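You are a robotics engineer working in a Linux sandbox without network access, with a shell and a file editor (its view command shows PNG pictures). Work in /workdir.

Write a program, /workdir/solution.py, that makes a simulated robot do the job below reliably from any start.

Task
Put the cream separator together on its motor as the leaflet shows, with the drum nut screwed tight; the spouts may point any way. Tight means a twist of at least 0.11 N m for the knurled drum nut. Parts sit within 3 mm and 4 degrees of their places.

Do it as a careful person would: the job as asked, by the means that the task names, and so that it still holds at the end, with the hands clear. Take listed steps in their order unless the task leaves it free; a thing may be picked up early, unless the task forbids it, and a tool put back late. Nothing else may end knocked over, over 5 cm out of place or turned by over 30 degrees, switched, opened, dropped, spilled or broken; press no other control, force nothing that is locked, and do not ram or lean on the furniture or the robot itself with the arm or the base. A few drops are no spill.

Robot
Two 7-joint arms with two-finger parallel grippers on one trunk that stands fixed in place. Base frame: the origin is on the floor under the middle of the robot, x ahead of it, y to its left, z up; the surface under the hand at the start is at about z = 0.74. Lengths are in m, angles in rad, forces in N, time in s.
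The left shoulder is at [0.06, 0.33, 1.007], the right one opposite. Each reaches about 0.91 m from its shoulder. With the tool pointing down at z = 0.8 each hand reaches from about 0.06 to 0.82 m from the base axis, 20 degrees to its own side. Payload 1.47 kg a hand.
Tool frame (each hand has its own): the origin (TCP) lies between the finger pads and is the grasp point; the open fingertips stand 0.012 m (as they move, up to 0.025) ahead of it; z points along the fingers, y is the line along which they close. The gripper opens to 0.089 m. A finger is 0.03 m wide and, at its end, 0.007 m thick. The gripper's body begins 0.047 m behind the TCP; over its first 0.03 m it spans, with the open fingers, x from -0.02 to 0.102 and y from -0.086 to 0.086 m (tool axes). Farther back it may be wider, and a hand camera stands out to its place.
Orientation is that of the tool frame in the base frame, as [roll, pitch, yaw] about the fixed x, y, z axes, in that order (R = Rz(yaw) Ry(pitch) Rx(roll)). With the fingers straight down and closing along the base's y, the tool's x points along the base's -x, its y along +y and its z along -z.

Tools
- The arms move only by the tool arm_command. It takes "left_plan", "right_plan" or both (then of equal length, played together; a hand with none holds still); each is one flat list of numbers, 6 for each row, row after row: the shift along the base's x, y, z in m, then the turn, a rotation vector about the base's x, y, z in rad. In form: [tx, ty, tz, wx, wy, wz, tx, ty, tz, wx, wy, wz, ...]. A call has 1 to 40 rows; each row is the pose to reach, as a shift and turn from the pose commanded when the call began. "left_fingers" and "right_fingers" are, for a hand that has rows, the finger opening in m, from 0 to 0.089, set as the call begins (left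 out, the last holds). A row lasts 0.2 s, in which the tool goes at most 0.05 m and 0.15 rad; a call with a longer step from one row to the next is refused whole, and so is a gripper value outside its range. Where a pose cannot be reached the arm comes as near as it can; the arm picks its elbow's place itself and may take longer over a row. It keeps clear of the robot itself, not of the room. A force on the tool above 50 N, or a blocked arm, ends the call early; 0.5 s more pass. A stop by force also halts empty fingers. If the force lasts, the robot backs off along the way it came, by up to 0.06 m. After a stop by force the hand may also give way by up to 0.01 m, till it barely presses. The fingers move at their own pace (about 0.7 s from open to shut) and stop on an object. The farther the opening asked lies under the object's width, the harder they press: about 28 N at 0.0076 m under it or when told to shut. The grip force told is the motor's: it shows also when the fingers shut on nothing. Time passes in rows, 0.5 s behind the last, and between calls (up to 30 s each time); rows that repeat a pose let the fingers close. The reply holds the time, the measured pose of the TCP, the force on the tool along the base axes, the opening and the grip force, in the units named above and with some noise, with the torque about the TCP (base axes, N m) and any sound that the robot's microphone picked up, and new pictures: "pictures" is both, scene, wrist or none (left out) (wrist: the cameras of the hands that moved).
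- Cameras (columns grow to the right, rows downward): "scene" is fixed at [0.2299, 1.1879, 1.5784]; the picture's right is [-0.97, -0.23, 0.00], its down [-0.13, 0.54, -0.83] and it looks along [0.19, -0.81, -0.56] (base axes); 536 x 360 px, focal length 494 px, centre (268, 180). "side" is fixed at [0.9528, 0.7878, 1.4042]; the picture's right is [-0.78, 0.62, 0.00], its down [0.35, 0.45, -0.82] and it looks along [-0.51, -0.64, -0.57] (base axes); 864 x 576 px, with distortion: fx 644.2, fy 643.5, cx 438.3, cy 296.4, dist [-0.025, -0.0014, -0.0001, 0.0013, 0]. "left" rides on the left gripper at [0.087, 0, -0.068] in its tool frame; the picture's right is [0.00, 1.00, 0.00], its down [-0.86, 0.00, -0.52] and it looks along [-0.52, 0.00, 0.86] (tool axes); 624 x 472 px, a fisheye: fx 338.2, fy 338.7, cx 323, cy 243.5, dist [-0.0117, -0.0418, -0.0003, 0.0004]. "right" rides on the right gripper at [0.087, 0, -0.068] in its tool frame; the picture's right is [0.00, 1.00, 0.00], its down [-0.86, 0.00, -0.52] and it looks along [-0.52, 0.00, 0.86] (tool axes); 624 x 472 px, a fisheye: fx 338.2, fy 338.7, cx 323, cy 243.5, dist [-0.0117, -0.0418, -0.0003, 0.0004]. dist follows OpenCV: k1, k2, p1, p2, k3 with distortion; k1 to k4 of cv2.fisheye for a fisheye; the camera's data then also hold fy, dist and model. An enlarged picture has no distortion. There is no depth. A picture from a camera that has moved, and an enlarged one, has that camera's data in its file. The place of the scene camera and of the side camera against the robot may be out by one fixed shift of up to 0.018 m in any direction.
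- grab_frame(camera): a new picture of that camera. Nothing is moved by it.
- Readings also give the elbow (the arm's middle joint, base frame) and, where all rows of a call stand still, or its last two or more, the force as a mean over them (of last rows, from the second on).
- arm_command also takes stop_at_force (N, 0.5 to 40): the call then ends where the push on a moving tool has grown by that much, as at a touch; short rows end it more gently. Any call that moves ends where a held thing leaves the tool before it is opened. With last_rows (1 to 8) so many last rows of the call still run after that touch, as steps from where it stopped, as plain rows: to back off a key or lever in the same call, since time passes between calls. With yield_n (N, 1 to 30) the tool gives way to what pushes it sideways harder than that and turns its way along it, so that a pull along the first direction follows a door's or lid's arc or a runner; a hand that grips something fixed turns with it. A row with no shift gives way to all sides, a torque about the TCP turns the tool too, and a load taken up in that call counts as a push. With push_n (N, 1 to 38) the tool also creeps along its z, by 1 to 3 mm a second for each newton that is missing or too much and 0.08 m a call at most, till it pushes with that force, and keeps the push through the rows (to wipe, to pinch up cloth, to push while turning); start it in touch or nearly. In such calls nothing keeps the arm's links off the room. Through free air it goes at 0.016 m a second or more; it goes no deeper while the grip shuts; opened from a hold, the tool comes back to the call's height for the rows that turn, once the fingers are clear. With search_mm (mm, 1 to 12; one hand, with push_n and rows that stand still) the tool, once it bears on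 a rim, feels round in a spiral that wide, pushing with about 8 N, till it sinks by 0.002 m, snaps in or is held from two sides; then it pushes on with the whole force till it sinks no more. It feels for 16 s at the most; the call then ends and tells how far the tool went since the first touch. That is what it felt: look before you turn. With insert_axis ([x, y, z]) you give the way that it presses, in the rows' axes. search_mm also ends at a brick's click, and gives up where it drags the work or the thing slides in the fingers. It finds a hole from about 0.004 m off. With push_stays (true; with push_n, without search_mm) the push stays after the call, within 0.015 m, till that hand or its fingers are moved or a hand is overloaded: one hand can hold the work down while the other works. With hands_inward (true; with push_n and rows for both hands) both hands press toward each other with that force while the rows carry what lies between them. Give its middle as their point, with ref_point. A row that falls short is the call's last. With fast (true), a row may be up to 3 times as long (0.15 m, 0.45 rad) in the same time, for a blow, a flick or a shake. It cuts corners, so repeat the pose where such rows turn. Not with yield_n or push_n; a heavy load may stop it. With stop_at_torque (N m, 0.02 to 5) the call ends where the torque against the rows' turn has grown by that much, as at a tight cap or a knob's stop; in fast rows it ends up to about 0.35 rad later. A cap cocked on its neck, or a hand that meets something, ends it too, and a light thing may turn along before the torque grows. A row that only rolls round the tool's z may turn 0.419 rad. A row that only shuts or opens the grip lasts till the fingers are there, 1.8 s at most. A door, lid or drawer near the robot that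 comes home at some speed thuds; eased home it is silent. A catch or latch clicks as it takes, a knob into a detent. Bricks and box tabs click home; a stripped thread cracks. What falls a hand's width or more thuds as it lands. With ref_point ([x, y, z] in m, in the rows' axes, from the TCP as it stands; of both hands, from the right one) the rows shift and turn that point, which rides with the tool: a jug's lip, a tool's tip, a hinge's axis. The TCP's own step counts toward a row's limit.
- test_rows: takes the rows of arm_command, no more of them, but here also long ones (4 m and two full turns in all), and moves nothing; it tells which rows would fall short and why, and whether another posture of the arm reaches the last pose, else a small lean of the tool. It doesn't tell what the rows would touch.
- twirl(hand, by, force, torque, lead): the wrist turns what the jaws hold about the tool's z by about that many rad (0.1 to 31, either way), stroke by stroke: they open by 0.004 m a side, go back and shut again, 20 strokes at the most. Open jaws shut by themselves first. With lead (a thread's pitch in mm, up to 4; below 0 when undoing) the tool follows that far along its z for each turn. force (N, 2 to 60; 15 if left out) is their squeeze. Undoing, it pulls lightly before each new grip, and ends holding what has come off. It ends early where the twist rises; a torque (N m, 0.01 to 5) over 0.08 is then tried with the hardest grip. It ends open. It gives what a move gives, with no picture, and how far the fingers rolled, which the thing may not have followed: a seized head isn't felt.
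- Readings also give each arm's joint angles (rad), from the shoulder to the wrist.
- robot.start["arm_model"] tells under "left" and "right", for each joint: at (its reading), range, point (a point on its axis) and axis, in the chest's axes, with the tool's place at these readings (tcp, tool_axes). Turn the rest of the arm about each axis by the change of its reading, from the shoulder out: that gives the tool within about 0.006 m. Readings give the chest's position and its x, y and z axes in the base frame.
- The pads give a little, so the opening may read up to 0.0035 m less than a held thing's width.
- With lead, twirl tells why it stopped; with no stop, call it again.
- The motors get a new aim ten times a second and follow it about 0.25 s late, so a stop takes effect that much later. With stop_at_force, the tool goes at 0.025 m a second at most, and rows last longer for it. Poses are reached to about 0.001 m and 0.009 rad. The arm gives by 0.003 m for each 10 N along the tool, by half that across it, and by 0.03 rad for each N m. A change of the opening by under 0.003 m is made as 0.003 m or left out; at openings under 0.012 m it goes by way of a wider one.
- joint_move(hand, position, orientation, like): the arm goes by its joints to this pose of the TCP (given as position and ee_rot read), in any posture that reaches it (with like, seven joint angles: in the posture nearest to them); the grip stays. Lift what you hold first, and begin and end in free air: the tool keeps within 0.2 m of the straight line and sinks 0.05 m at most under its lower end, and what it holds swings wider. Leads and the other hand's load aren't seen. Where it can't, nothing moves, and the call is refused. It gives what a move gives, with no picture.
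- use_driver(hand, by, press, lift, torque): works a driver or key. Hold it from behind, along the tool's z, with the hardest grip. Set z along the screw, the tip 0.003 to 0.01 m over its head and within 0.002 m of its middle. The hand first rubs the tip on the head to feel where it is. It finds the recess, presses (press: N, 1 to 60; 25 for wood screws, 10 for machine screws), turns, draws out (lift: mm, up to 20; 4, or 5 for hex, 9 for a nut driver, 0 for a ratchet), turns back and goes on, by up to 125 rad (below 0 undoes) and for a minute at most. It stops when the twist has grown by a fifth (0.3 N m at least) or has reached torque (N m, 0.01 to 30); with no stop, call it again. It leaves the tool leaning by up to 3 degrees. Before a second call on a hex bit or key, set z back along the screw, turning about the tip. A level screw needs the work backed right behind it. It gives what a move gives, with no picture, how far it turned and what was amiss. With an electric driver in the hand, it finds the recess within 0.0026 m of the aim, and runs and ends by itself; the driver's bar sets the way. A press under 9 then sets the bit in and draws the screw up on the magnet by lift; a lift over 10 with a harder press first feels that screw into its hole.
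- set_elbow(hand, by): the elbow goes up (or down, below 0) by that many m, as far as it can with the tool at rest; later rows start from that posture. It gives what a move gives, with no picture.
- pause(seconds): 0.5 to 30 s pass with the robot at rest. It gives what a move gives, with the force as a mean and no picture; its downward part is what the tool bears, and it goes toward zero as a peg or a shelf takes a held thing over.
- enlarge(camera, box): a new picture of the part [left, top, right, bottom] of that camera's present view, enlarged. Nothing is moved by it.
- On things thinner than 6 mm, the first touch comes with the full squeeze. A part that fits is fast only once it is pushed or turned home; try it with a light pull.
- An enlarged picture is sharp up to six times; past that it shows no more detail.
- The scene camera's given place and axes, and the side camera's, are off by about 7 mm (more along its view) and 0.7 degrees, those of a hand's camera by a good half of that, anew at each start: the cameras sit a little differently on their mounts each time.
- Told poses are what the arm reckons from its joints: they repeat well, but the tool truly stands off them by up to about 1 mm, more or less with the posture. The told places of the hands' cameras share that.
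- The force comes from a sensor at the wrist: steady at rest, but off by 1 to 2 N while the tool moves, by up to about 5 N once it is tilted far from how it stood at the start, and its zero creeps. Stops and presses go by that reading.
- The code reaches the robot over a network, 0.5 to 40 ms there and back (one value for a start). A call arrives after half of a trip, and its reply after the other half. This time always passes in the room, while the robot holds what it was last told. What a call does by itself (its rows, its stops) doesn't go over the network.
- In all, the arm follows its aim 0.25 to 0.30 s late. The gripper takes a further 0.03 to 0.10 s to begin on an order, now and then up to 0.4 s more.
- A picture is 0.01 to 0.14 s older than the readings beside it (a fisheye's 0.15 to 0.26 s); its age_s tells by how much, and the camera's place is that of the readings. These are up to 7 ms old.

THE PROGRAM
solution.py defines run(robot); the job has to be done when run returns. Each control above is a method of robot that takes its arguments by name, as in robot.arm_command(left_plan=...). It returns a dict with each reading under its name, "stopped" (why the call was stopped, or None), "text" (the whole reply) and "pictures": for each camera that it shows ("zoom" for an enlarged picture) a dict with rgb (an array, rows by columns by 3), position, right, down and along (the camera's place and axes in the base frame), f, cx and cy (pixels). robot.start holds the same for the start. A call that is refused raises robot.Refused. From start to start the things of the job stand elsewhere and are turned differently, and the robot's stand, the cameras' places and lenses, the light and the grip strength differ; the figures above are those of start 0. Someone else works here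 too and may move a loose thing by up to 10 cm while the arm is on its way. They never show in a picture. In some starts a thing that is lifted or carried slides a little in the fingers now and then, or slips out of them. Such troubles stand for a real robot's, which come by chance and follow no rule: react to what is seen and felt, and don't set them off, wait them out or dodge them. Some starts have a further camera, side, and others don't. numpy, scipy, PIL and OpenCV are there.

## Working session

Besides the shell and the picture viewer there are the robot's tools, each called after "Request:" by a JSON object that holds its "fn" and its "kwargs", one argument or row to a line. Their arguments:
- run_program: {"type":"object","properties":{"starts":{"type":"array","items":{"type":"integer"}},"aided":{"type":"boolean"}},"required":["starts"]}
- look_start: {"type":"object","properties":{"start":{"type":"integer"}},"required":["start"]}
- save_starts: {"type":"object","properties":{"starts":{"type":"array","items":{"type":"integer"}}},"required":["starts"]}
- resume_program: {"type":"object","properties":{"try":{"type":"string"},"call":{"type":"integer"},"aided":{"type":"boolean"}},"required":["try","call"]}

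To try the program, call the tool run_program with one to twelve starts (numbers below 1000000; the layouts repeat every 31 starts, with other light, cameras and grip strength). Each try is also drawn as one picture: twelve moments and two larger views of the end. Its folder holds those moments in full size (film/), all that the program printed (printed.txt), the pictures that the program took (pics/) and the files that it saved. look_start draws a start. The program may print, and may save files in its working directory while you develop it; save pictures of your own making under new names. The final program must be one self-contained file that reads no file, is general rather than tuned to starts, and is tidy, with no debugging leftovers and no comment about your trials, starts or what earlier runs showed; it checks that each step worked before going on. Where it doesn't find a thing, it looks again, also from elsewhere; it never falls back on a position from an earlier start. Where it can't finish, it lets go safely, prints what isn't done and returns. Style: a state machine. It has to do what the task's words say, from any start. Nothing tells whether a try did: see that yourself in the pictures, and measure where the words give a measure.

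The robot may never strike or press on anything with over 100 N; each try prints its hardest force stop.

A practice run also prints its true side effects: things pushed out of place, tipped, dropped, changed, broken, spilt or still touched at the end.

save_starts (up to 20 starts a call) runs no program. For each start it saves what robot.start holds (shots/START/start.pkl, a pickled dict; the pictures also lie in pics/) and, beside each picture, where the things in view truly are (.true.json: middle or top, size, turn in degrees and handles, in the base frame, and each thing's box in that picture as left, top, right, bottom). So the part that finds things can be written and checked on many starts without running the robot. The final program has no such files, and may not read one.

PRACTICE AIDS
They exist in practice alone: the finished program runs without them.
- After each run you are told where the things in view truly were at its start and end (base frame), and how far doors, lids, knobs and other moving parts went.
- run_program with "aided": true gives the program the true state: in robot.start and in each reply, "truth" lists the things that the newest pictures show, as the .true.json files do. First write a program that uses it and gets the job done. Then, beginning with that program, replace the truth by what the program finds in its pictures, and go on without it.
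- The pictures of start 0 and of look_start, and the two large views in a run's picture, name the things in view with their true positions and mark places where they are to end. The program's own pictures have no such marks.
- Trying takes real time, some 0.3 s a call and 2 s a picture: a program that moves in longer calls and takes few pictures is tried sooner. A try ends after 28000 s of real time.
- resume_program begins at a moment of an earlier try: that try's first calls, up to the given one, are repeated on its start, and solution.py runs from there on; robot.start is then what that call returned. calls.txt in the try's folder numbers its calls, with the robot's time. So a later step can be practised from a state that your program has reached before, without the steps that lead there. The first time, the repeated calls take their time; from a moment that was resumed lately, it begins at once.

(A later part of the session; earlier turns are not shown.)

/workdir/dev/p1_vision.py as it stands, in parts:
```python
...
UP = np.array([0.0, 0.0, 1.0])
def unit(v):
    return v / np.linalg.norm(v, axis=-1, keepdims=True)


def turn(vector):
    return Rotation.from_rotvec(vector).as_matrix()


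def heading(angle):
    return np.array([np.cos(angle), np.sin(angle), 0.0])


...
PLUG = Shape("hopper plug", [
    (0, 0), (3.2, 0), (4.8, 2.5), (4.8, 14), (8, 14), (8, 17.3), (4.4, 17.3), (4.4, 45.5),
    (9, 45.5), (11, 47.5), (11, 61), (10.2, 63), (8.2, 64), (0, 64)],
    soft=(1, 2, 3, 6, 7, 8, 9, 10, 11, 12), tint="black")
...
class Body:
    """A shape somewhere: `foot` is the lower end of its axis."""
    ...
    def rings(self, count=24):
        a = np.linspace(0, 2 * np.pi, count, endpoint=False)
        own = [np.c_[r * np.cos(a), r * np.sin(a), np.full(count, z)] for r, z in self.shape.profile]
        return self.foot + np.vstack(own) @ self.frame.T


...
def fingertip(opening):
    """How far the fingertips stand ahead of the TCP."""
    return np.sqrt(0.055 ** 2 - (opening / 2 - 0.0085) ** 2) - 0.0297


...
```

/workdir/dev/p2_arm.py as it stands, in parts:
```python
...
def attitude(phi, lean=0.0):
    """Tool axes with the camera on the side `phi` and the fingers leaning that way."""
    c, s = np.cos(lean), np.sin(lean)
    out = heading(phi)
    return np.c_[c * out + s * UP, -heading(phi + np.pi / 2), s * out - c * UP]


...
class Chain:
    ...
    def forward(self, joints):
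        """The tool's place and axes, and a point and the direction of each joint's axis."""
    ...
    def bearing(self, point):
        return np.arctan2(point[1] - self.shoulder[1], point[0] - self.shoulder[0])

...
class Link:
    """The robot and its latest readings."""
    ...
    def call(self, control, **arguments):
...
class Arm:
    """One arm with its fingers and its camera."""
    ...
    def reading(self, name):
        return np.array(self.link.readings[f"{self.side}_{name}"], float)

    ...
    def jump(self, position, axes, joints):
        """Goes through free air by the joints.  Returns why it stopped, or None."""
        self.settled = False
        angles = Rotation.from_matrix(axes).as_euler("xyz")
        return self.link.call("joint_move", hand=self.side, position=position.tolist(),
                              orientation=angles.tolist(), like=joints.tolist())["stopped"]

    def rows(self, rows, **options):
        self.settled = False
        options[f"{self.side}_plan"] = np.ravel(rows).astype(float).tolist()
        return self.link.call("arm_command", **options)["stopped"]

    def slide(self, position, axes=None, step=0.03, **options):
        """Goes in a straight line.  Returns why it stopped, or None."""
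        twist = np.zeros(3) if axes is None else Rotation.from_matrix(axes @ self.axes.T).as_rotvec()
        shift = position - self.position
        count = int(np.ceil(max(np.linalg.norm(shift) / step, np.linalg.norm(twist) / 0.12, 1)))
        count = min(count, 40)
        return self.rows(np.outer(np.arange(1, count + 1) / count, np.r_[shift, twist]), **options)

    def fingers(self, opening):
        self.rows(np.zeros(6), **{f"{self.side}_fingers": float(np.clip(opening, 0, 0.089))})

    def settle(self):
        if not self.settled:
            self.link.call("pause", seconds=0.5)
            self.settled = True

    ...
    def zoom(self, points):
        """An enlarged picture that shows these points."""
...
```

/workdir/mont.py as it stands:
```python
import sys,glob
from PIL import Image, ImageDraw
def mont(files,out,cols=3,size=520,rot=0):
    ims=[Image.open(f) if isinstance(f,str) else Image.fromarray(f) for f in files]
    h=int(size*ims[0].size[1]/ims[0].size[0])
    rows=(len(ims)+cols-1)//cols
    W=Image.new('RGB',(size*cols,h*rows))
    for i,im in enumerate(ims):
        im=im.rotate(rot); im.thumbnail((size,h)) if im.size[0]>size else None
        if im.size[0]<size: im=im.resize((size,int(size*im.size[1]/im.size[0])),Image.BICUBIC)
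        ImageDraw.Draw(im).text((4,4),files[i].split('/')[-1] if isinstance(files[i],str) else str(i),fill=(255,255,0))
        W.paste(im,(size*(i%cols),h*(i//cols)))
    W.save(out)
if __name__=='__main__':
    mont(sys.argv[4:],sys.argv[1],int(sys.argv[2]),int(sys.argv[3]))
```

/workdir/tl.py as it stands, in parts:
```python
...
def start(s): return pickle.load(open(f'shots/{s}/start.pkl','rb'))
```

```bash
cd /workdir; cut -c1-900 runs/008_start0/printed.txt | sed 's/the force on the tool changed by as much as was asked; the commanded pose now lies on the row.s line, as far along as the tool got/F/' | head -90; ls runs/008_start0/pics | grep png | tr '\n' ' '
```

```text
== drum base right lean 0.2 [ 0.7224 -0.0291  0.8154] [0.5808 0.0222 0.8784]
   truth hover [([0.727, -0.027, 0.778], [0.74, 0.815], 0, -53.0)]
 down None [ 0.176  -0.4216 -0.2762]
 grip 0.0176 28.2 [ 0.2 -0.1  0.1] 16.6
 up None 0.0176 [ 0.1  0.1 -0.9]
   truth carried [([0.586, 0.025, 0.925], [0.888, 0.963], 0, -44.0)]
 near None [-0.2364 -0.3851 29.9238] [ 0.1  0.  -1.4]
 seat stopped in row 33 (right hand): F [-0.2364  0.3149  1.1238] [-0.1  0.3  0.1] [ 0.05 -0.02  0.01] 
   truth seated [([0.586, 0.025, 0.842], [0.804, 0.88], 0, -44.0)]
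   truth released [([0.585, 0.025, 0.842], [0.804, 0.879], 0, -44.0)]
== drum cone left lean 0 [0.448  0.264  0.7826] [0.585  0.025  0.8551]
   truth hover [([0.448, 0.264, 0.752], [0.74, 0.764], 0, -35.0), ([0.461, 0.111, 0.752], [0.74, 0.764], 0, 16.0), ([0.401, 0.467, 0.752], [0.74, 0.764], 0, 80.0)]
 down None [ 0.3   -0.1   -0.247]
 grip 0.0256 27.8 [-0.1  0.3  0.2] 47.6
 up None 0.0256 [-0.1  0.2 -0.2]
   truth carried [([0.586, 0.025, 0.908], [0.896, 0.921], 0, -56.0), ([0.461, 0.111, 0.752], [0.74, 0.764], 0, 16.0), ([0.401, 0.467, 0.752], [0.74, 0.764], 0, 80.0)]
 near None [-0.3    0.6    7.653] [-0.2  0.1 -0.1]
 seat stopped in row 11 (left hand): F [-0.2    0.2    1.753] [0.  0.2 0.5] [-0.06 -0.03  0.01] 
   truth seated [([0.585, 0.026, 0.826], [0.814, 0.839], 0, -56.0), ([0.461, 0.111, 0.752], [0.74, 0.764], 0, 16.0), ([0.401, 0.467, 0.752], [0.74, 0.764], 0, 80.0)]
   truth released [([0.585, 0.026, 0.826], [0.814, 0.838], 0, -56.0), ([0.461, 0.111, 0.752], [0.74, 0.764], 0, 16.0), ([0.401, 0.467, 0.752], [0.74, 0.764], 0, 80.0)]
== drum cone left lean 0 [0.461  0.111  0.7826] [0.585  0.025  0.8636]
   truth hover [([0.585, 0.026, 0.826], [0.814, 0.838], 0, -56.0), ([0.461, 0.111, 0.752], [0.74, 0.764], 0, 16.0), ([0.401, 0.467, 0.752], [0.74, 0.764], 0, 80.0)]
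 down None [ 0.3   -0.6    0.253]
 grip 0.0256 27.9 [0.  0.3 0. ] 78.0
 up None 0.0256 [-0.1  0.5 -0.1]
   truth carried [([0.585, 0.026, 0.826], [0.814, 0.838], 0, -56.0), ([0.587, 0.026, 0.919], [0.906, 0.931], 0, 14.0), ([0.401, 0.467, 0.752], [0.74, 0.764], 0, 80.0)]
 near None [-0.1    0.2    7.753] [-0.2  0.  -0.4]
 seat stopped in row 9 (left hand): F [0.1   0.    3.053] [-0.2  0.1  0.6] [-0.02 -0.05  0.  ] 
   truth seated [([0.585, 0.026, 0.826], [0.814, 0.839], 0, -56.0), ([0.585, 0.026, 0.836], [0.824, 0.849], 0, 14.0), ([0.401, 0.467, 0.752], [0.74, 0.764], 0, 80.0)]
   truth released [([0.585, 0.026, 0.826], [0.814, 0.838], 0, -56.0), ([0.585, 0.026, 0.836], [0.824, 0.848], 0, 13.0), ([0.401, 0.467, 0.752], [0.74, 0.764], 0, 80.0)]
== drum cone left lean 0 [0.401  0.467  0.7826] [0.585  0.025  0.8726]
   truth hover [([0.585, 0.026, 0.826], [0.814, 0.838], 0, -56.0), ([0.585, 0.026, 0.836], [0.824, 0.848], 0, 13.0), ([0.401, 0.467, 0.752], [0.74, 0.764], 0, 80.0)]
 down None [ 0.    -0.7    0.053]
 grip 0.026 27.9 [-0.3  0.3  0.1] 104.9
 up None 0.026 [-0.2  0.4  0.1]
   truth carried [([0.585, 0.026, 0.826], [0.814, 0.838], 0, -56.0), ([0.585, 0.026, 0.836], [0.824, 0.848], 0, 13.0), ([0.586, 0.027, 0.927], [0.915, 0.94], 0, 28.0)]
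 near None [0.1   0.3   7.153] [-0.5  0.2  0. ]
 seat stopped in row 6 (left hand): F [0.3   0.    5.353] [-0.6  0.6  0.3] [-0.06 -0.03  0.  ] 
   truth seated [([0.585, 0.026, 0.826], [0.813, 0.839], 1, -56.0), ([0.585, 0.025, 0.836], [0.823, 0.849], 1, 14.0), ([0.586, 0.026, 0.847], [0.831, 0.863], 5, 29.0)]
   truth released [([0.585, 0.026, 0.826], [0.814, 0.838], 0, -56.0), ([0.584, 0.026, 0.836], [0.824, 0.848], 0, 14.0), ([0.585, 0.026, 0.846], [0.834, 0.858], 0, 30.0)]
== drum hood left lean 0 [0.706  0.204  0.8144] [0.585  0.025  0.8864]
   truth hover [([0.706, 0.204, 0.768], [0.74, 0.797], 0, 34.0)]
 down None [-0.1     0.2    -0.1527]
 grip 0.0304 28.6 [0.1 0.4 0. ] 134.1
 up None 0.0304 [-0.3  0.3 -0.8]
   truth carried [([0.586, 0.026, 0.925], [0.897, 0.954], 0, 14.0)]
 near None [-0.5     0.      7.8473] [-0.1  0.3 -0.4]
 seat stopped in row 12 (left hand): F [-0.3    -0.3    -0.0527] [0.1 0.4 0.3] [-0.05  0.    0.01] 
   truth seated [([0.586, 0.025, 0.841], [0.812, 0.869], 0, 14.0)]
   truth released [([0.586, 0.025, 0.84], [0.812, 0.869], 0, 14.0)]
== drum nut left lean 0 [0.544  0.17   0.7679] [0.585  0.025  0.8969]
   truth hover [([0.544, 0.17, 0.746], [0.74, 0.753], 0, 122.0)]
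 down None [ 0.2     0.4    -0.0527]
 grip 0.0304 28.2 [0.  0.3 0.1] 164.5
 up None 0.0304 [ 0.   0.4 -0.9]
   truth carried [([0.586, 0.025, 0.96], [0.954, 0.967], 0, 113.0)]
 near None [ 0.1    -0.1    16.0473] [-0.2  0.1 -0.4]
 seat stopped in row 10 (left hand): F [-0.2    -0.4    10.2473] [-0.4 -0.3  0.1] [-0.08  0.    0.01] 
   truth seated [([0.586, 0.026, 0.885], [0.879, 0.892], 0, 113.0)]
['time: 196.2', 'left_position: [0.5843, 0.0251, 0.9062]', 'left_ee_rot: [-3.138, 0.007, 2.895]', 'left_force: [0.1, 0.2, -0.2]', 'left_mean force: [0.07, 0.18, -0.19]', 'left_moment: [-0.02, 0.01, 0.01]', 'left_opening: 0.0456', 'left_grip_force: 0.1', 'left_joint angles: [0.098, 0.572, 0.557, 1.522, -0.321, 1.131, -2.669]', 'left_elbow: [0.2521, 0.2831, 1.229]', 'fingers rolled: 6.004', 'strokes: 3']
[-0.7     0.1     9.3473]
   truth twirled [([0.585, 0.026, 0.885], [0.878, 0.891], 0, 129.0)]
[('drum base', 100.0), ('drum cone', 88.0), ('drum cone', 157.0), ('drum cone', 173.0), ('drum hood', 158.0), ('skim milk spout', 10.0), ('cream spout', 159.0), ('float chamber', -83.0), ('float', -176.0), ('milk hopper', -85.0), ('hopper plug', -76.0), ('knurled drum nut', 129.0), ('round block', -90.0), ('separator leaflet', -93.0)]
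['time: 224.3', 'left_position: [0.5838, 0.0254, 0.9057]', 'left_ee_rot: [-3.133, -0.004, -3.107]', 'left_force: [0.1, 0.4, -0.1]', 'left_mean force: [0.07, 0.42, -0.01]', 'left_moment: [-0.04, 0.0, 0.01]', 'left_opening: 0.0456', 'left_grip_force: 0.1', 'left_joint angles: [0.098, 0.574, 0.557, 1.518, -0.312, 1.136, -2.393]', 'left_elbow: [0.2532, 0.2828, 1.229]', 'fingers rolled: 6.004', 'strokes: 3']
[-1.2     0.4     8.8473]
   truth twirled [([0.585, 0.026, 0.884], [0.877, 0.89], 0, 145.0)]
[('drum base', -94.0), ('drum cone', -105.0), ('drum cone', -35.0), ('drum cone', -19.0), ('drum hood', -35.0), ('skim milk spout', 10.0), ('cream spout', 159.0), ('float chamber', -83.0), ('float', -176.0), ('milk hopper', -85.0), ('hopper plug', -76.0), ('knurled drum nut', 145.0), ('round block', -90.0), ('separator leaflet', -93.0)]
['time: 251.9', 'left_position: [0.5836, 0.0254, 0.9054]', 'left_ee_rot: [-3.136, -0.007, -2.819]', 'left_force: [0.0, 0.1, 0.0]', 'left_mean force: [-0.02, 0.17, -0.06]', 'left_moment: [-0.01, -0.01, 0.01]', 'left_opening: 0.0456', 'left_grip_force: 0.2', 'left_joint angles: [0.113, 0.569, 0.532, 1.52, -0.298, 1.134, -2.114]', 'left_elbow: [0.2521, 0.2812, 1.2291]', 'fingers rolled: 6.004', 'strokes: 3']
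[-1.4     0.4     8.5473]
   truth twirled [([0.585, 0.025, 0.883], [0.877, 0.89], 0, 162.0)]
[('drum base', 70.0), ('drum cone', 59.0), ('drum cone', 129.0), ('drum cone', 145.0), ('drum hood', 130.0), ('skim milk spout', 10.0), ('cream spout', 159.0), ('float chamber', -83.0), ('float', -176.0), ('milk hopper', -85.0), ('hopper plug', -76.0), ('knurled drum nut', 162.0), ('round block', -90.0), ('separator leaflet', -93.0)]
   truth released [([0.585, 0.025, 0.883], [0.877, 0.89], 0, 162.0)]
== skim milk spout left lean 0 [0.5479 0.5042 0.7789] [0.6134 0.0739 0.8649]
   truth hover [([0.594, 0.455, 0.756], [0.74, 0.772], 0, 10.0)]
 down None [ 0.7874 -0.6468 -0.5527]
 grip 0.0052 26.7 [0.3 0.1 0.1] 268.2
 up None 0.0052 [ 0.1  0.2 -0.8]
   truth carried [([0.614, 0.006, 0.927], [0.911, 0.944], 0, -33.0)]
 near None [-0.1281 -0.2429 12.4473] [ 0.2 -0.1 -0.8]
 seat stopped in row 13 (left hand): F [-0.7281 -0.4429  2.0473] [-0.5  0.  -0.5] [0.   0.03 0.  ] 
   truth seated [([0.614, 0.007, 0.845], [0.829, 0.861], 0, -33.0)]
   truth released [([0.613, 0.007, 0.842], [0.826, 0.858], 0, -34.0)]
== cream spout right lean 0 [ 0.5178 -0.2134  0.7789] [ 0.6167 -0.0219  0.8909]
   truth hover [([0.475, -0.152, 0.756], [0.74, 0.772], 0, 159.0)]
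 down None [-0.2426  0.6825 -0.7527]
 grip 0.0052 26.6 [-0.5 -0.1  3. ] 300.7
 up None 0.0052 [ 0.2  0.  -0.4]
   truth carried [([0.562, 0.027, 0.952], [0.936, 0.968], 0, 172.0)]
 near None [-0.1004 -0.8103 12.7473] [ 0.2 -0.1 -0.6]
 seat stopped in row 17 (right hand): F [ 0.2996 -0.0103  0.4473] [0.1 0.2 0.4] [-0.01 -0.01 -0.01] 
000_left.png 000_right.png 000_scene.png 000_side.png 009_zoom.png 017_zoom.png 023_zoom.png 027_zoom.png 036_zoom.png 045_zoom.png 050_zoom.png 054_zoom.png 063_zoom.png 072_zoom.png 077_zoom.png 081_zoom.png 090_zoom.png 098_zoom.png 103_zoom.png 107_zoom.png 116_zoom.png 124_zoom.png 129_zoom.png 133_zoom.png 142_zoom.png 150_zoom.png 154_zoom.png 157_zoom.png 160_zoom.png 163_zoom.png 167_zoom.png 174_zoom.png 182_zoom.png 187_zoom.png 191_zoom.png 198_zoom.png 206_zoom.png 211_zoom.png 215_zoom.png 222_zoom.png 230_zoom.png 234_zoom.png 238_zoom.png 246_zoom.png 253_zoom.png 258_zoom.png 262_zoom.png 269_zoom.png 277_zoom.png 281_zoom.png 285_zoom.png 293_zoom.png 300_zoom.png 304_zoom.png 308_zoom.png 
```

View /workdir/runs/008_start0/film.png

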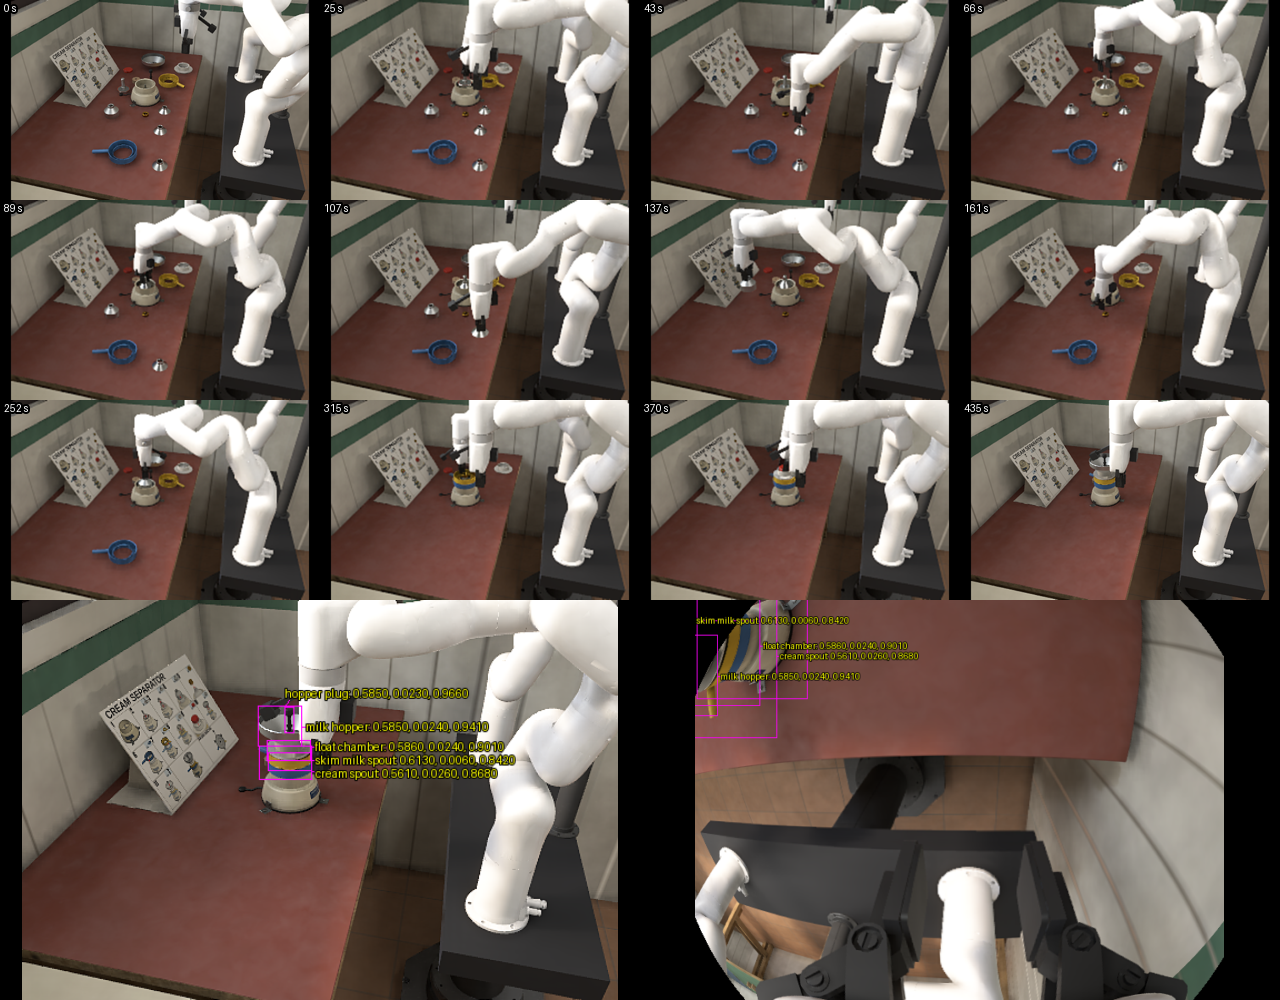

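```bash
cd /workdir; P=runs/008_start0/pics; python3 mont.py pics/a0.png 4 400 $P/017_zoom.png $P/027_zoom.png $P/045_zoom.png $P/124_zoom.png $P/150_zoom.png $P/163_zoom.png $P/182_zoom.png $P/230_zoom.png $P/253_zoom.png $P/262_zoom.png $P/277_zoom.png $P/285_zoom.png $P/293_zoom.png $P/300_zoom.png $P/304_zoom.png $P/308_zoom.png
```

```text
(no output)
```

View /workdir/pics/a0.png

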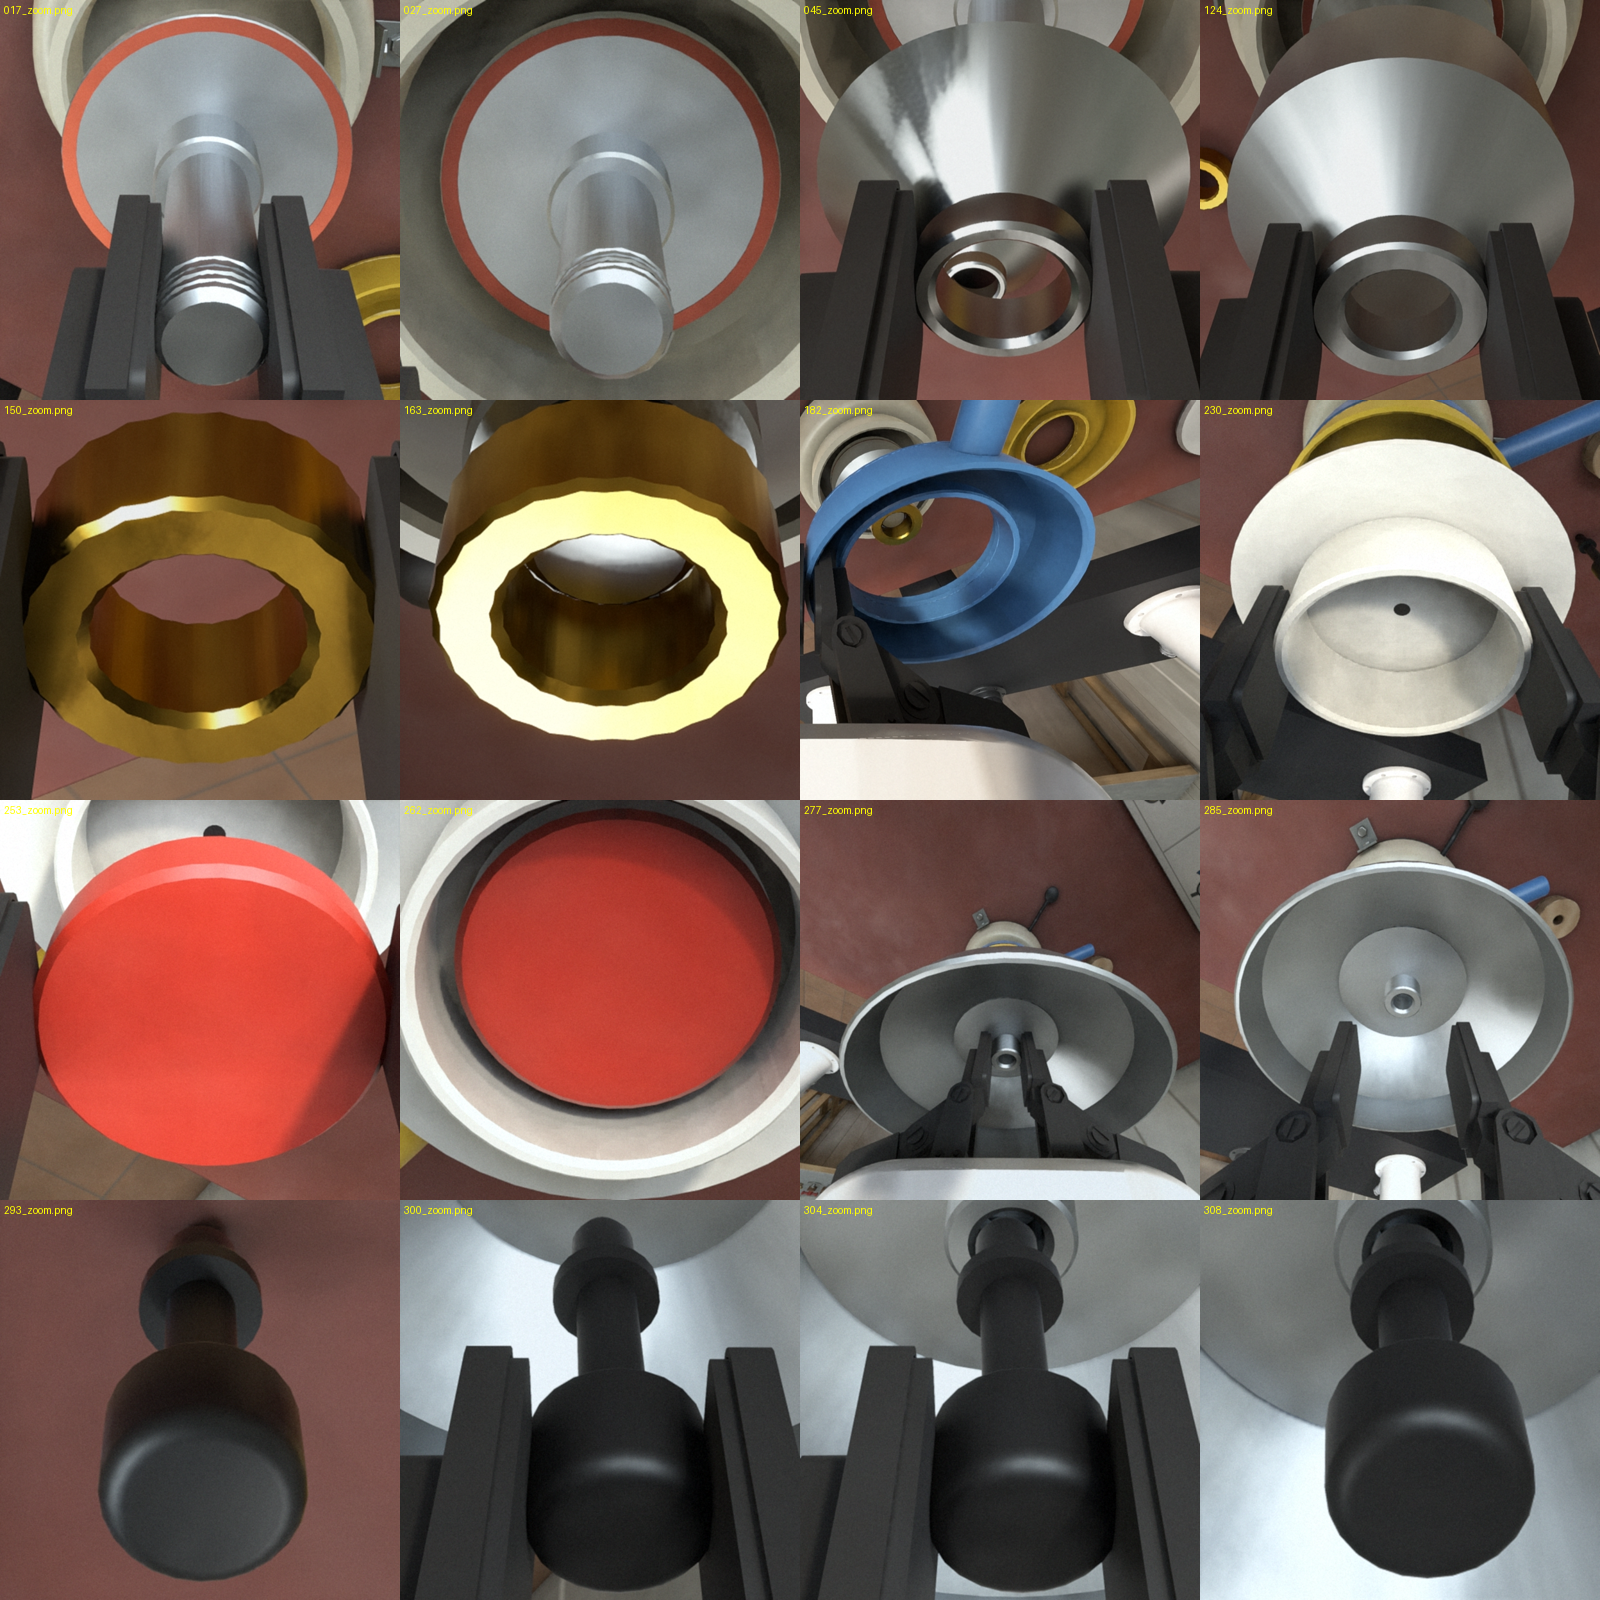

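```bash
cd /workdir; sed -n '150,160p;300,310p' runs/008_start0/calls.txt | cut -c1-160; cat > dev/e5.py <<'EOF'


import pickle
def run(robot):
    np.set_printoptions(precision=4,suppress=True,linewidth=200)
    L=Link(robot); now=robot.start; print(list(now)); L.readings=pickle.load(open('/workdir/shots/0/start.pkl','rb'))
    A={h:Arm(L,h) for h in ('left','right')}; L.readings={**L.readings,**now}; l,r=A['left'],A['right']; M=np.array([0.585,0.025,0])
    def tr(tag):
        L.call('grab_frame',camera='side'); print(tag,[(t['name'][-4:],t['centre'],t['foot_top_z'][0],t['tilt'],t['yaw']) for t in L.readings['truth'] if t['name'] in('drum base','drum hood','knurled drum nut')],'F',l.reading('force'),r.reading('force'),r.reading('moment'))
    p=l.position; R=l.axes; tr('seated')
    l.fingers(0.045); l.slide(p+UP*0.08); tr('released')
    al=0.35; psi=r.chain.bearing(M); B=attitude(psi,np.pi/2-al)@turn([0,0,np.pi/2]); tip=M-heading(psi)*0.028+UP*0.849
    up=np.sin(al)*heading(psi)+np.cos(al)*UP; tcp=tip+0.0065*up-B[:,2]*fingertip(0); n=unit(UP-heading(psi))
    def solve(a,p,B):
        c=a.chain; j=c.solve(p,attitude(psi,np.pi/2-al)); j[6]+=np.pi/2
        if np.abs(c.forward(j)[1]-B).max()>0.1: j[6]-=np.pi
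        return j
    r.fingers(0); pre=tcp+n*0.02-B[:,2]*0.03+UP*0.04; q=solve(r,pre,B); print(q,r.chain.forward(q)[2])
    print(r.jump(pre,B,q),r.position-pre,r.joints); print(r.slide(tcp+n*0.012)); r.settle(); tr('near'); L.call('grab_frame',camera='right')
    print(r.slide(tcp-n*0.008,step=0.001,stop_at_force=3),(r.position-tcp)*1000); r.settle(); tr('touch')
    for k in range(2):
        print(r.rows([*(-n*0.0015),0,0,0]),(r.position-tcp)*1000); r.settle(); tr('press')
    print(l.slide(p,stop_at_force=5),(l.position-p)*1000)
    for k in range(6):
        x=L.call('twirl',hand='left',by=12.0,force=15,torque=0.2,lead=2.0); print([s for s in x['text'].split('\n') if not s.startswith(('right','chest','left_e','left_j'))]); tr('twirled')
        if x['stopped']: break
    l.slide(l.position+UP*0.06); r.slide(tcp+n*0.03); tr('end')
EOF
cat dev/p1_vision.py dev/p2_arm.py dev/e5.py > solution.py
```

```text
150 274.0 s arm_command
151 275.1 s pause
152 275.1 s enlarge
153 278.7 s arm_command
154 281.9 s arm_command
155 282.9 s pause
156 283.0 s enlarge
157 284.0 s arm_command
158 285.0 s arm_command
159 286.0 s pause
160 286.1 s enlarge
```

```bash
cd /workdir; grep -n -B6 -A3 twirl runs/008_start0/calls.txt | head -24; tail -14 runs/008_start0/calls.txt; head -3 runs/008_start0/calls.txt
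```

```text
123-123 169.8 s pause
124-124 169.8 s enlarge
125-125 173.2 s arm_command
126-126 175.8 s arm_command
127-127 176.9 s pause
128-128 176.9 s enlarge
129:129 196.2 s twirl
130-130 196.2 s enlarge
131:131 224.3 s twirl
132-132 224.4 s enlarge
133:133 251.9 s twirl
134-134 252.0 s enlarge
135-135 253.0 s arm_command
136-136 254.0 s arm_command
259 421.8 s joint_move
260 422.6 s arm_command
261 423.6 s pause
262 423.6 s enlarge
263 425.6 s arm_command
264 427.7 s arm_command
265 428.7 s pause
266 428.7 s enlarge
267 429.8 s arm_command
268 431.1 s arm_command
269 432.1 s pause
270 432.2 s enlarge
271 433.0 s arm_command
272 435.2 s joint_move
1 3.4 s joint_move
2 6.9 s joint_move
3 8.1 s arm_command
```

Request:
{"fn": "resume_program", "kwargs": {
  "try": "008_start0",
  "call": 128,
  "aided": true
}}

```text
start 0: the program ran to its end; ended at 342 s after 29 calls; force stops 0; side effects: none; picture: runs/009_start0/film.png
truly, at the start (base frame, m): drum base middle [0.727, -0.027, 0.778], turned -53.0 degrees; drum cone middle [0.448, 0.264, 0.752], turned -35.0 degrees; drum cone middle [0.461, 0.111, 0.752], turned 16.0 degrees; drum cone middle [0.401, 0.467, 0.752], turned 80.0 degrees; drum hood middle [0.706, 0.204, 0.768], turned 34.0 degrees; skim milk spout middle [0.594, 0.455, 0.756], turned 10.0 degrees; cream spout middle [0.475, -0.152, 0.756], turned 159.0 degrees; float chamber middle [0.441, -0.344, 0.757], turned -83.0 degrees; float middle [0.775, -0.245, 0.746], turned -176.0 degrees; milk hopper middle [0.639, -0.35, 0.769], turned -85.0 degrees; hopper plug middle [0.609, -0.179, 0.772], turned -76.0 degrees; knurled drum nut middle [0.544, 0.17, 0.746], turned 122.0 degrees; round block middle [0.685, -0.13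, 0.75], turned -90.0 degrees
truly, at the end (base frame, m): drum base middle [0.586, 0.025, 0.842], turned -99.0 degrees; drum cone middle [0.585, 0.025, 0.826], turned -112.0 degrees; drum cone middle [0.585, 0.025, 0.836], turned -42.0 degrees; drum cone middle [0.586, 0.026, 0.846], turned -26.0 degrees; drum hood middle [0.586, 0.025, 0.84], turned -40.0 degrees; skim milk spout middle [0.594, 0.455, 0.756], turned 10.0 degrees; cream spout middle [0.475, -0.152, 0.756], turned 159.0 degrees; float chamber middle [0.441, -0.344, 0.757], turned -83.0 degrees; float middle [0.775, -0.245, 0.746], turned -176.0 degrees; milk hopper middle [0.639, -0.35, 0.769], turned -85.0 degrees; hopper plug middle [0.609, -0.179, 0.772], turned -76.0 degrees; knurled drum nut middle [0.586, 0.025, 0.875], turned 66.0 degrees; round block middle [0.685, -0.13, 0.75], turned -90.0 degrees; separator leaflet middle [0.939, -0.035, 0.873], turned -93.0 degrees
s asked; the commanded pose now lies on the row's line, as far along as the tool got [ 2.1245  1.097  -1.0547]
touch [('base', [0.585, 0.026, 0.842], 0.804, 0, -43.0), ('hood', [0.586, 0.026, 0.84], 0.812, 0, 14.0), (' nut', [0.585, 0.026, 0.885], 0.879, 0, 113.0)] F [-0.1  0.4  0.1] [-0.5 -0.1  0.4] [-0.02  0.04 -0.01]
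None [ 2.2245  1.197  -1.4547]
press [('base', [0.585, 0.026, 0.842], 0.804, 0, -43.0), ('hood', [0.586, 0.026, 0.84], 0.812, 0, 14.0), (' nut', [0.585, 0.026, 0.885], 0.879, 0, 113.0)] F [0.  0.3 0.1] [-2.6 -1.4  3.9] [ 0.01 -0.01 -0.02]
None [ 2.4245  1.297  -1.5547]
press [('base', [0.585, 0.026, 0.842], 0.804, 0, -43.0), ('hood', [0.586, 0.026, 0.841], 0.812, 0, 14.0), (' nut', [0.585, 0.026, 0.885], 0.879, 0, 113.0)] F [-0.1  0.3  0. ] [-3.3 -2.7  4.6] [-0.01 -0.01 -0.04]
None [ 0.8  0.2 -0.1]
['time: 241.3', 'left_position: [0.5849, 0.0249, 0.9039]', 'left_force: [0.1, 0.5, 0.0]', 'left_mean force: [0.2, 0.45, -0.09]', 'left_moment: [-0.06, 0.0, 0.01]', 'left_opening: 0.0456', 'left_grip_force: 0.1', 'fingers rolled: 12.008', 'strokes: 5']
twirled [('base', [0.586, 0.026, 0.842], 0.804, 0, -44.0), ('hood', [0.586, 0.026, 0.841], 0.812, 0, 14.0), (' nut', [0.586, 0.026, 0.882], 0.875, 0, 146.0)] F [0.1 0.5 0. ] [-3.2 -2.6  4.6] [-0.01 -0.01 -0.03]
['time: 291.3', 'left_position: [0.5846, 0.0252, 0.9008]', 'left_force: [0.0, 0.3, -0.1]', 'left_mean force: [0.11, 0.35, -0.19]', 'left_moment: [-0.04, -0.01, 0.0]', 'left_opening: 0.0456', 'left_grip_force: 0.0', 'fingers rolled: 12.008', 'strokes: 5']
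twirled [('base', [0.586, 0.026, 0.842], 0.804, 0, -44.0), ('hood', [0.586, 0.026, 0.841], 0.812, 0, 14.0), (' nut', [0.586, 0.026, 0.878], 0.871, 0, 178.0)] F [ 0.   0.3 -0.1] [-3.1 -2.5  4.5] [-0.02 -0.01 -0.04]
['time: 339.5', 'left_position: [0.5839, 0.0246, 0.8993]', 'left_force: [-0.2, 0.2, -0.3]', 'left_mean force: [-0.11, 0.22, -0.27]', 'left_moment: [-0.03, -0.05, 0.02]', 'left_opening: 0.0456', 'left_grip_force: 0.1', 'fingers rolled: 7.575', 'strokes: 5', 'stopped: the twist at the wrist rose to the torque asked for']
twirled [('base', [0.586, 0.025, 0.842], 0.804, 1, -100.0), ('hood', [0.587, 0.025, 0.841], 0.812, 1, -41.0), (' nut', [0.586, 0.025, 0.876], 0.869, 1, 65.0)] F [-0.2  0.2 -0.3] [-5.2 -0.5  5.2] [ 0.02 -0.03  0.07]
end [('base', [0.586, 0.025, 0.842], 0.804, 0, -99.0), ('hood', [0.586, 0.025, 0.84], 0.812, 0, -40.0), (' nut', [0.586, 0.025, 0.875], 0.869, 0, 66.0)] F [-0.3  0.4  0. ] [0.  0.  0.2] [-0.02  0.04  0.01]
```

```bash
cd /workdir; cut -c1-700 runs/009_start0/printed.txt | head -20; ls runs/009_start0/film runs/009_start0/pics | tr '\n' ' '
```

```text
['stopped', 'text', 'time', 'left_position', 'left_ee_rot', 'left_force', 'left_moment', 'left_opening', 'left_grip_force', 'left_joint angles', 'left_elbow', 'right_position', 'right_ee_rot', 'right_force', 'right_moment', 'right_opening', 'right_grip_force', 'right_joint angles', 'right_elbow', 'chest position', 'chest axes', '5.87 times; it has an f, cx and cy of its own', 'truth', 'pictures', 'arm_model']
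seated [('base', [0.586, 0.026, 0.842], 0.804, 0, -43.0), ('hood', [0.586, 0.026, 0.841], 0.812, 0, 14.0), (' nut', [0.586, 0.026, 0.885], 0.879, 0, 113.0)] F [-0.5 -0.4  0. ] [-0.2  0.1  0.1] [-0.01 -0.03  0.  ]
released [('base', [0.585, 0.026, 0.842], 0.804, 0, -43.0), ('hood', [0.586, 0.026, 0.84], 0.812, 0, 14.0), (' nut', [0.585, 0.026, 0.885], 0.879, 0, 113.0)] F [-0.1  0.2 -0.2] [-0.2  0.2  0.1] [-0.02 -0.03  0.  ]
[ 0.5946  0.3462  0.      2.6209  0.     -1.0462  1.5708] [[ 0.0599 -0.33    1.007 ]
 [ 0.0599 -0.33    1.007 ]
 [ 0.1423 -0.2743  1.2827]
 [ 0.1832 -0.2466  1.2648]
 [ 0.2957 -0.1706  0.941 ]
 [ 0.2957 -0.1706  0.941 ]
 [ 0.3928 -0.1049  0.9793]]
None [-0.0004 -0.0001 -0.0002] [ 0.618  0.344 -0.024  2.621 -0.002 -1.042  1.581]
None
near [('base', [0.585, 0.026, 0.842], 0.804, 0, -43.0), ('hood', [0.586, 0.026, 0.84], 0.812, 0, 14.0), (' nut', [0.585, 0.026, 0.885], 0.879, 0, 113.0)] F [-0.1  0.3  0. ] [-0.3  0.1  0.4] [-0.02  0.04 -0.03]
stopped in row 18 (right hand): the force on the tool changed by as much as was asked; the commanded pose now lies on the row's line, as far along as the tool got [ 2.1245  1.097  -1.0547]
touch [('base', [0.585, 0.026, 0.842], 0.804, 0, -43.0), ('hood', [0.586, 0.026, 0.84], 0.812, 0, 14.0), (' nut', [0.585, 0.026, 0.885], 0.879, 0, 113.0)] F [-0.1  0.4  0.1] [-0.5 -0.1  0.4] [-0.02  0.04 -0.01]
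None [ 2.2245  1.197  -1.4547]
press [('base', [0.585, 0.026, 0.842], 0.804, 0, -43.0), ('hood', [0.586, 0.026, 0.84], 0.812, 0, 14.0), (' nut', [0.585, 0.026, 0.885], 0.879, 0, 113.0)] F [0.  0.3 0.1] [-2.6 -1.4  3.9] [ 0.01 -0.01 -0.02]
None [ 2.4245  1.297  -1.5547]
press [('base', [0.585, 0.026, 0.842], 0.804, 0, -43.0), ('hood', [0.586, 0.026, 0.841], 0.812, 0, 14.0), (' nut', [0.585, 0.026, 0.885], 0.879, 0, 113.0)] F [-0.1  0.3  0. ] [-3.3 -2.7  4.6] [-0.01 -0.01 -0.04]
None [ 0.8  0.2 -0.1]
runs/009_start0/film: 00_0s.png 01_18s.png 02_37s.png 03_55s.png 04_72s.png 05_89s.png 06_100s.png 07_120s.png 08_144s.png 09_170s.png 10_241s.png 11_342s.png  runs/009_start0/pics: 155_zoom.json 155_zoom.png 156_side.json 156_side.png 160_side.json 160_side.png 165_side.json 165_side.png 166_right.json 166_right.png 170_side.json 170_side.png 173_side.json 173_side.png 176_side.json 176_side.png 180_side.json 180_side.png 183_side.json 183_side.png 186_side.json 186_side.png 189_side.json 189_side.png 
```

View /workdir/runs/009_start0/film.png

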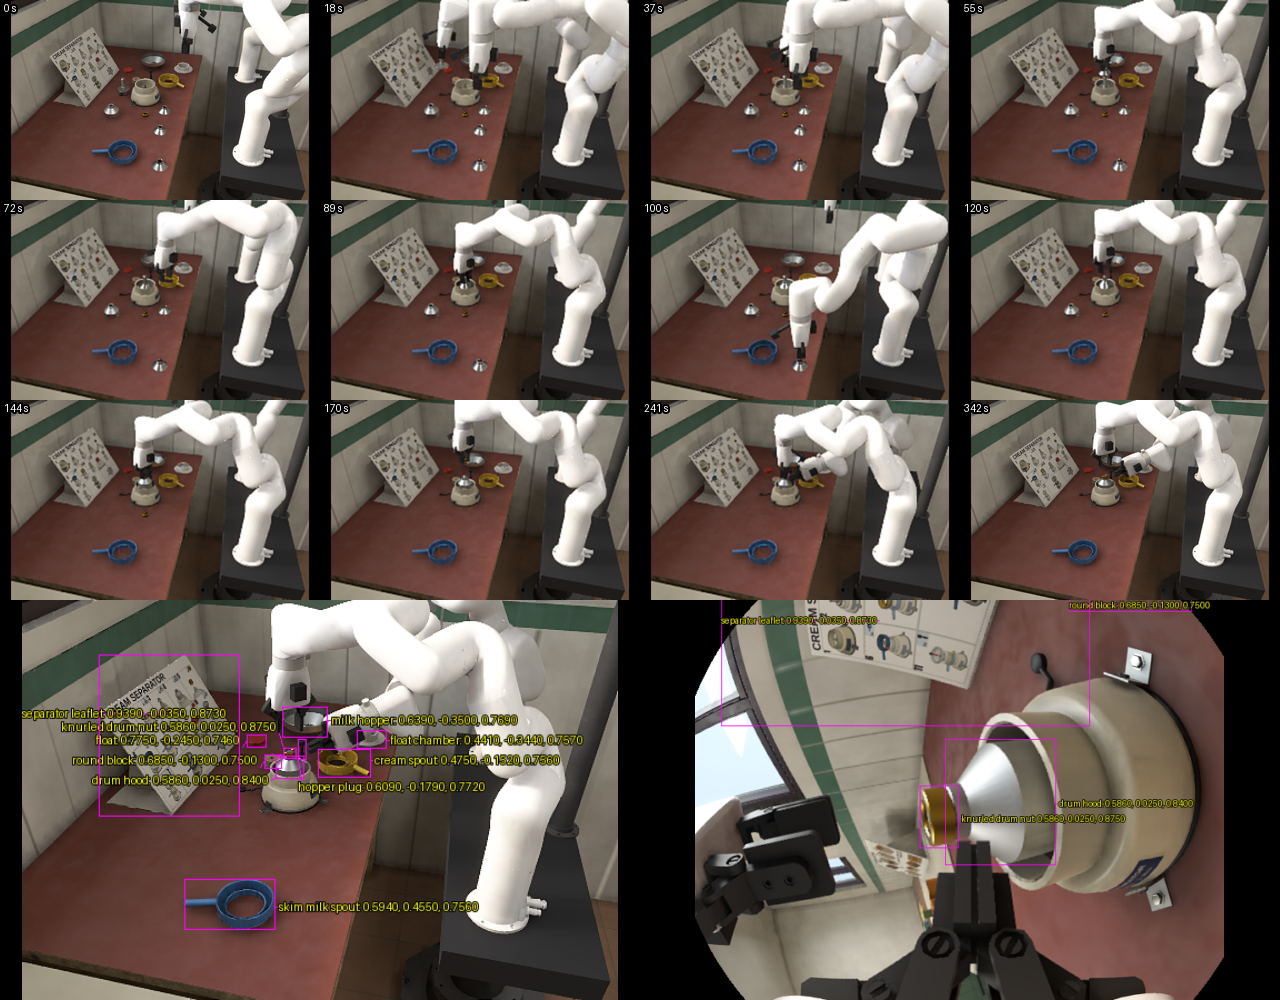

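```bash
cd /workdir
cat > dev/e6.py <<'EOF'


import pickle
def run(robot):
    np.set_printoptions(precision=4,suppress=True,linewidth=200)
    L=Link(robot); now=robot.start; L.readings=pickle.load(open('/workdir/shots/0/start.pkl','rb'))
    A={h:Arm(L,h) for h in ('left','right')}; L.readings={**L.readings,**now}; l,r=A['left'],A['right']; M=np.array([0.585,0.025,0])
    def tr(tag):
        L.call('grab_frame',camera='side'); print(tag,[(t['name'][-4:],t['centre'],t['foot_top_z'][0],t['tilt']) for t in L.readings['truth'] if t['name'] in('hopper plug','milk hopper')],'F',r.reading('force'),r.reading('moment'),r.position)
    tr('start')
    for k in range(14):
        s=r.rows([0,0,-0.0015,0,0,0]); t=L.readings['text']; r.settle(); print(s,r.reading('force'),r.position,[x for x in t.split('\n') if not x.startswith(('right','left','chest','time'))])
        if k%3==0: tr('')
        if r.reading('force')[2]>36: break
    tr('pushed'); r.zoom(Body(PLUG,M+UP*0.923).rings()); r.rows([0,0,0.008,0,0,0]); r.settle(); tr('back'); r.fingers(0.04); r.slide(r.position+UP*0.04); tr('end'); r.zoom(Body(PLUG,M+UP*0.923).rings())
EOF
cat dev/p1_vision.py dev/p2_arm.py dev/e6.py > solution.py
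```

```text
(no output)
```

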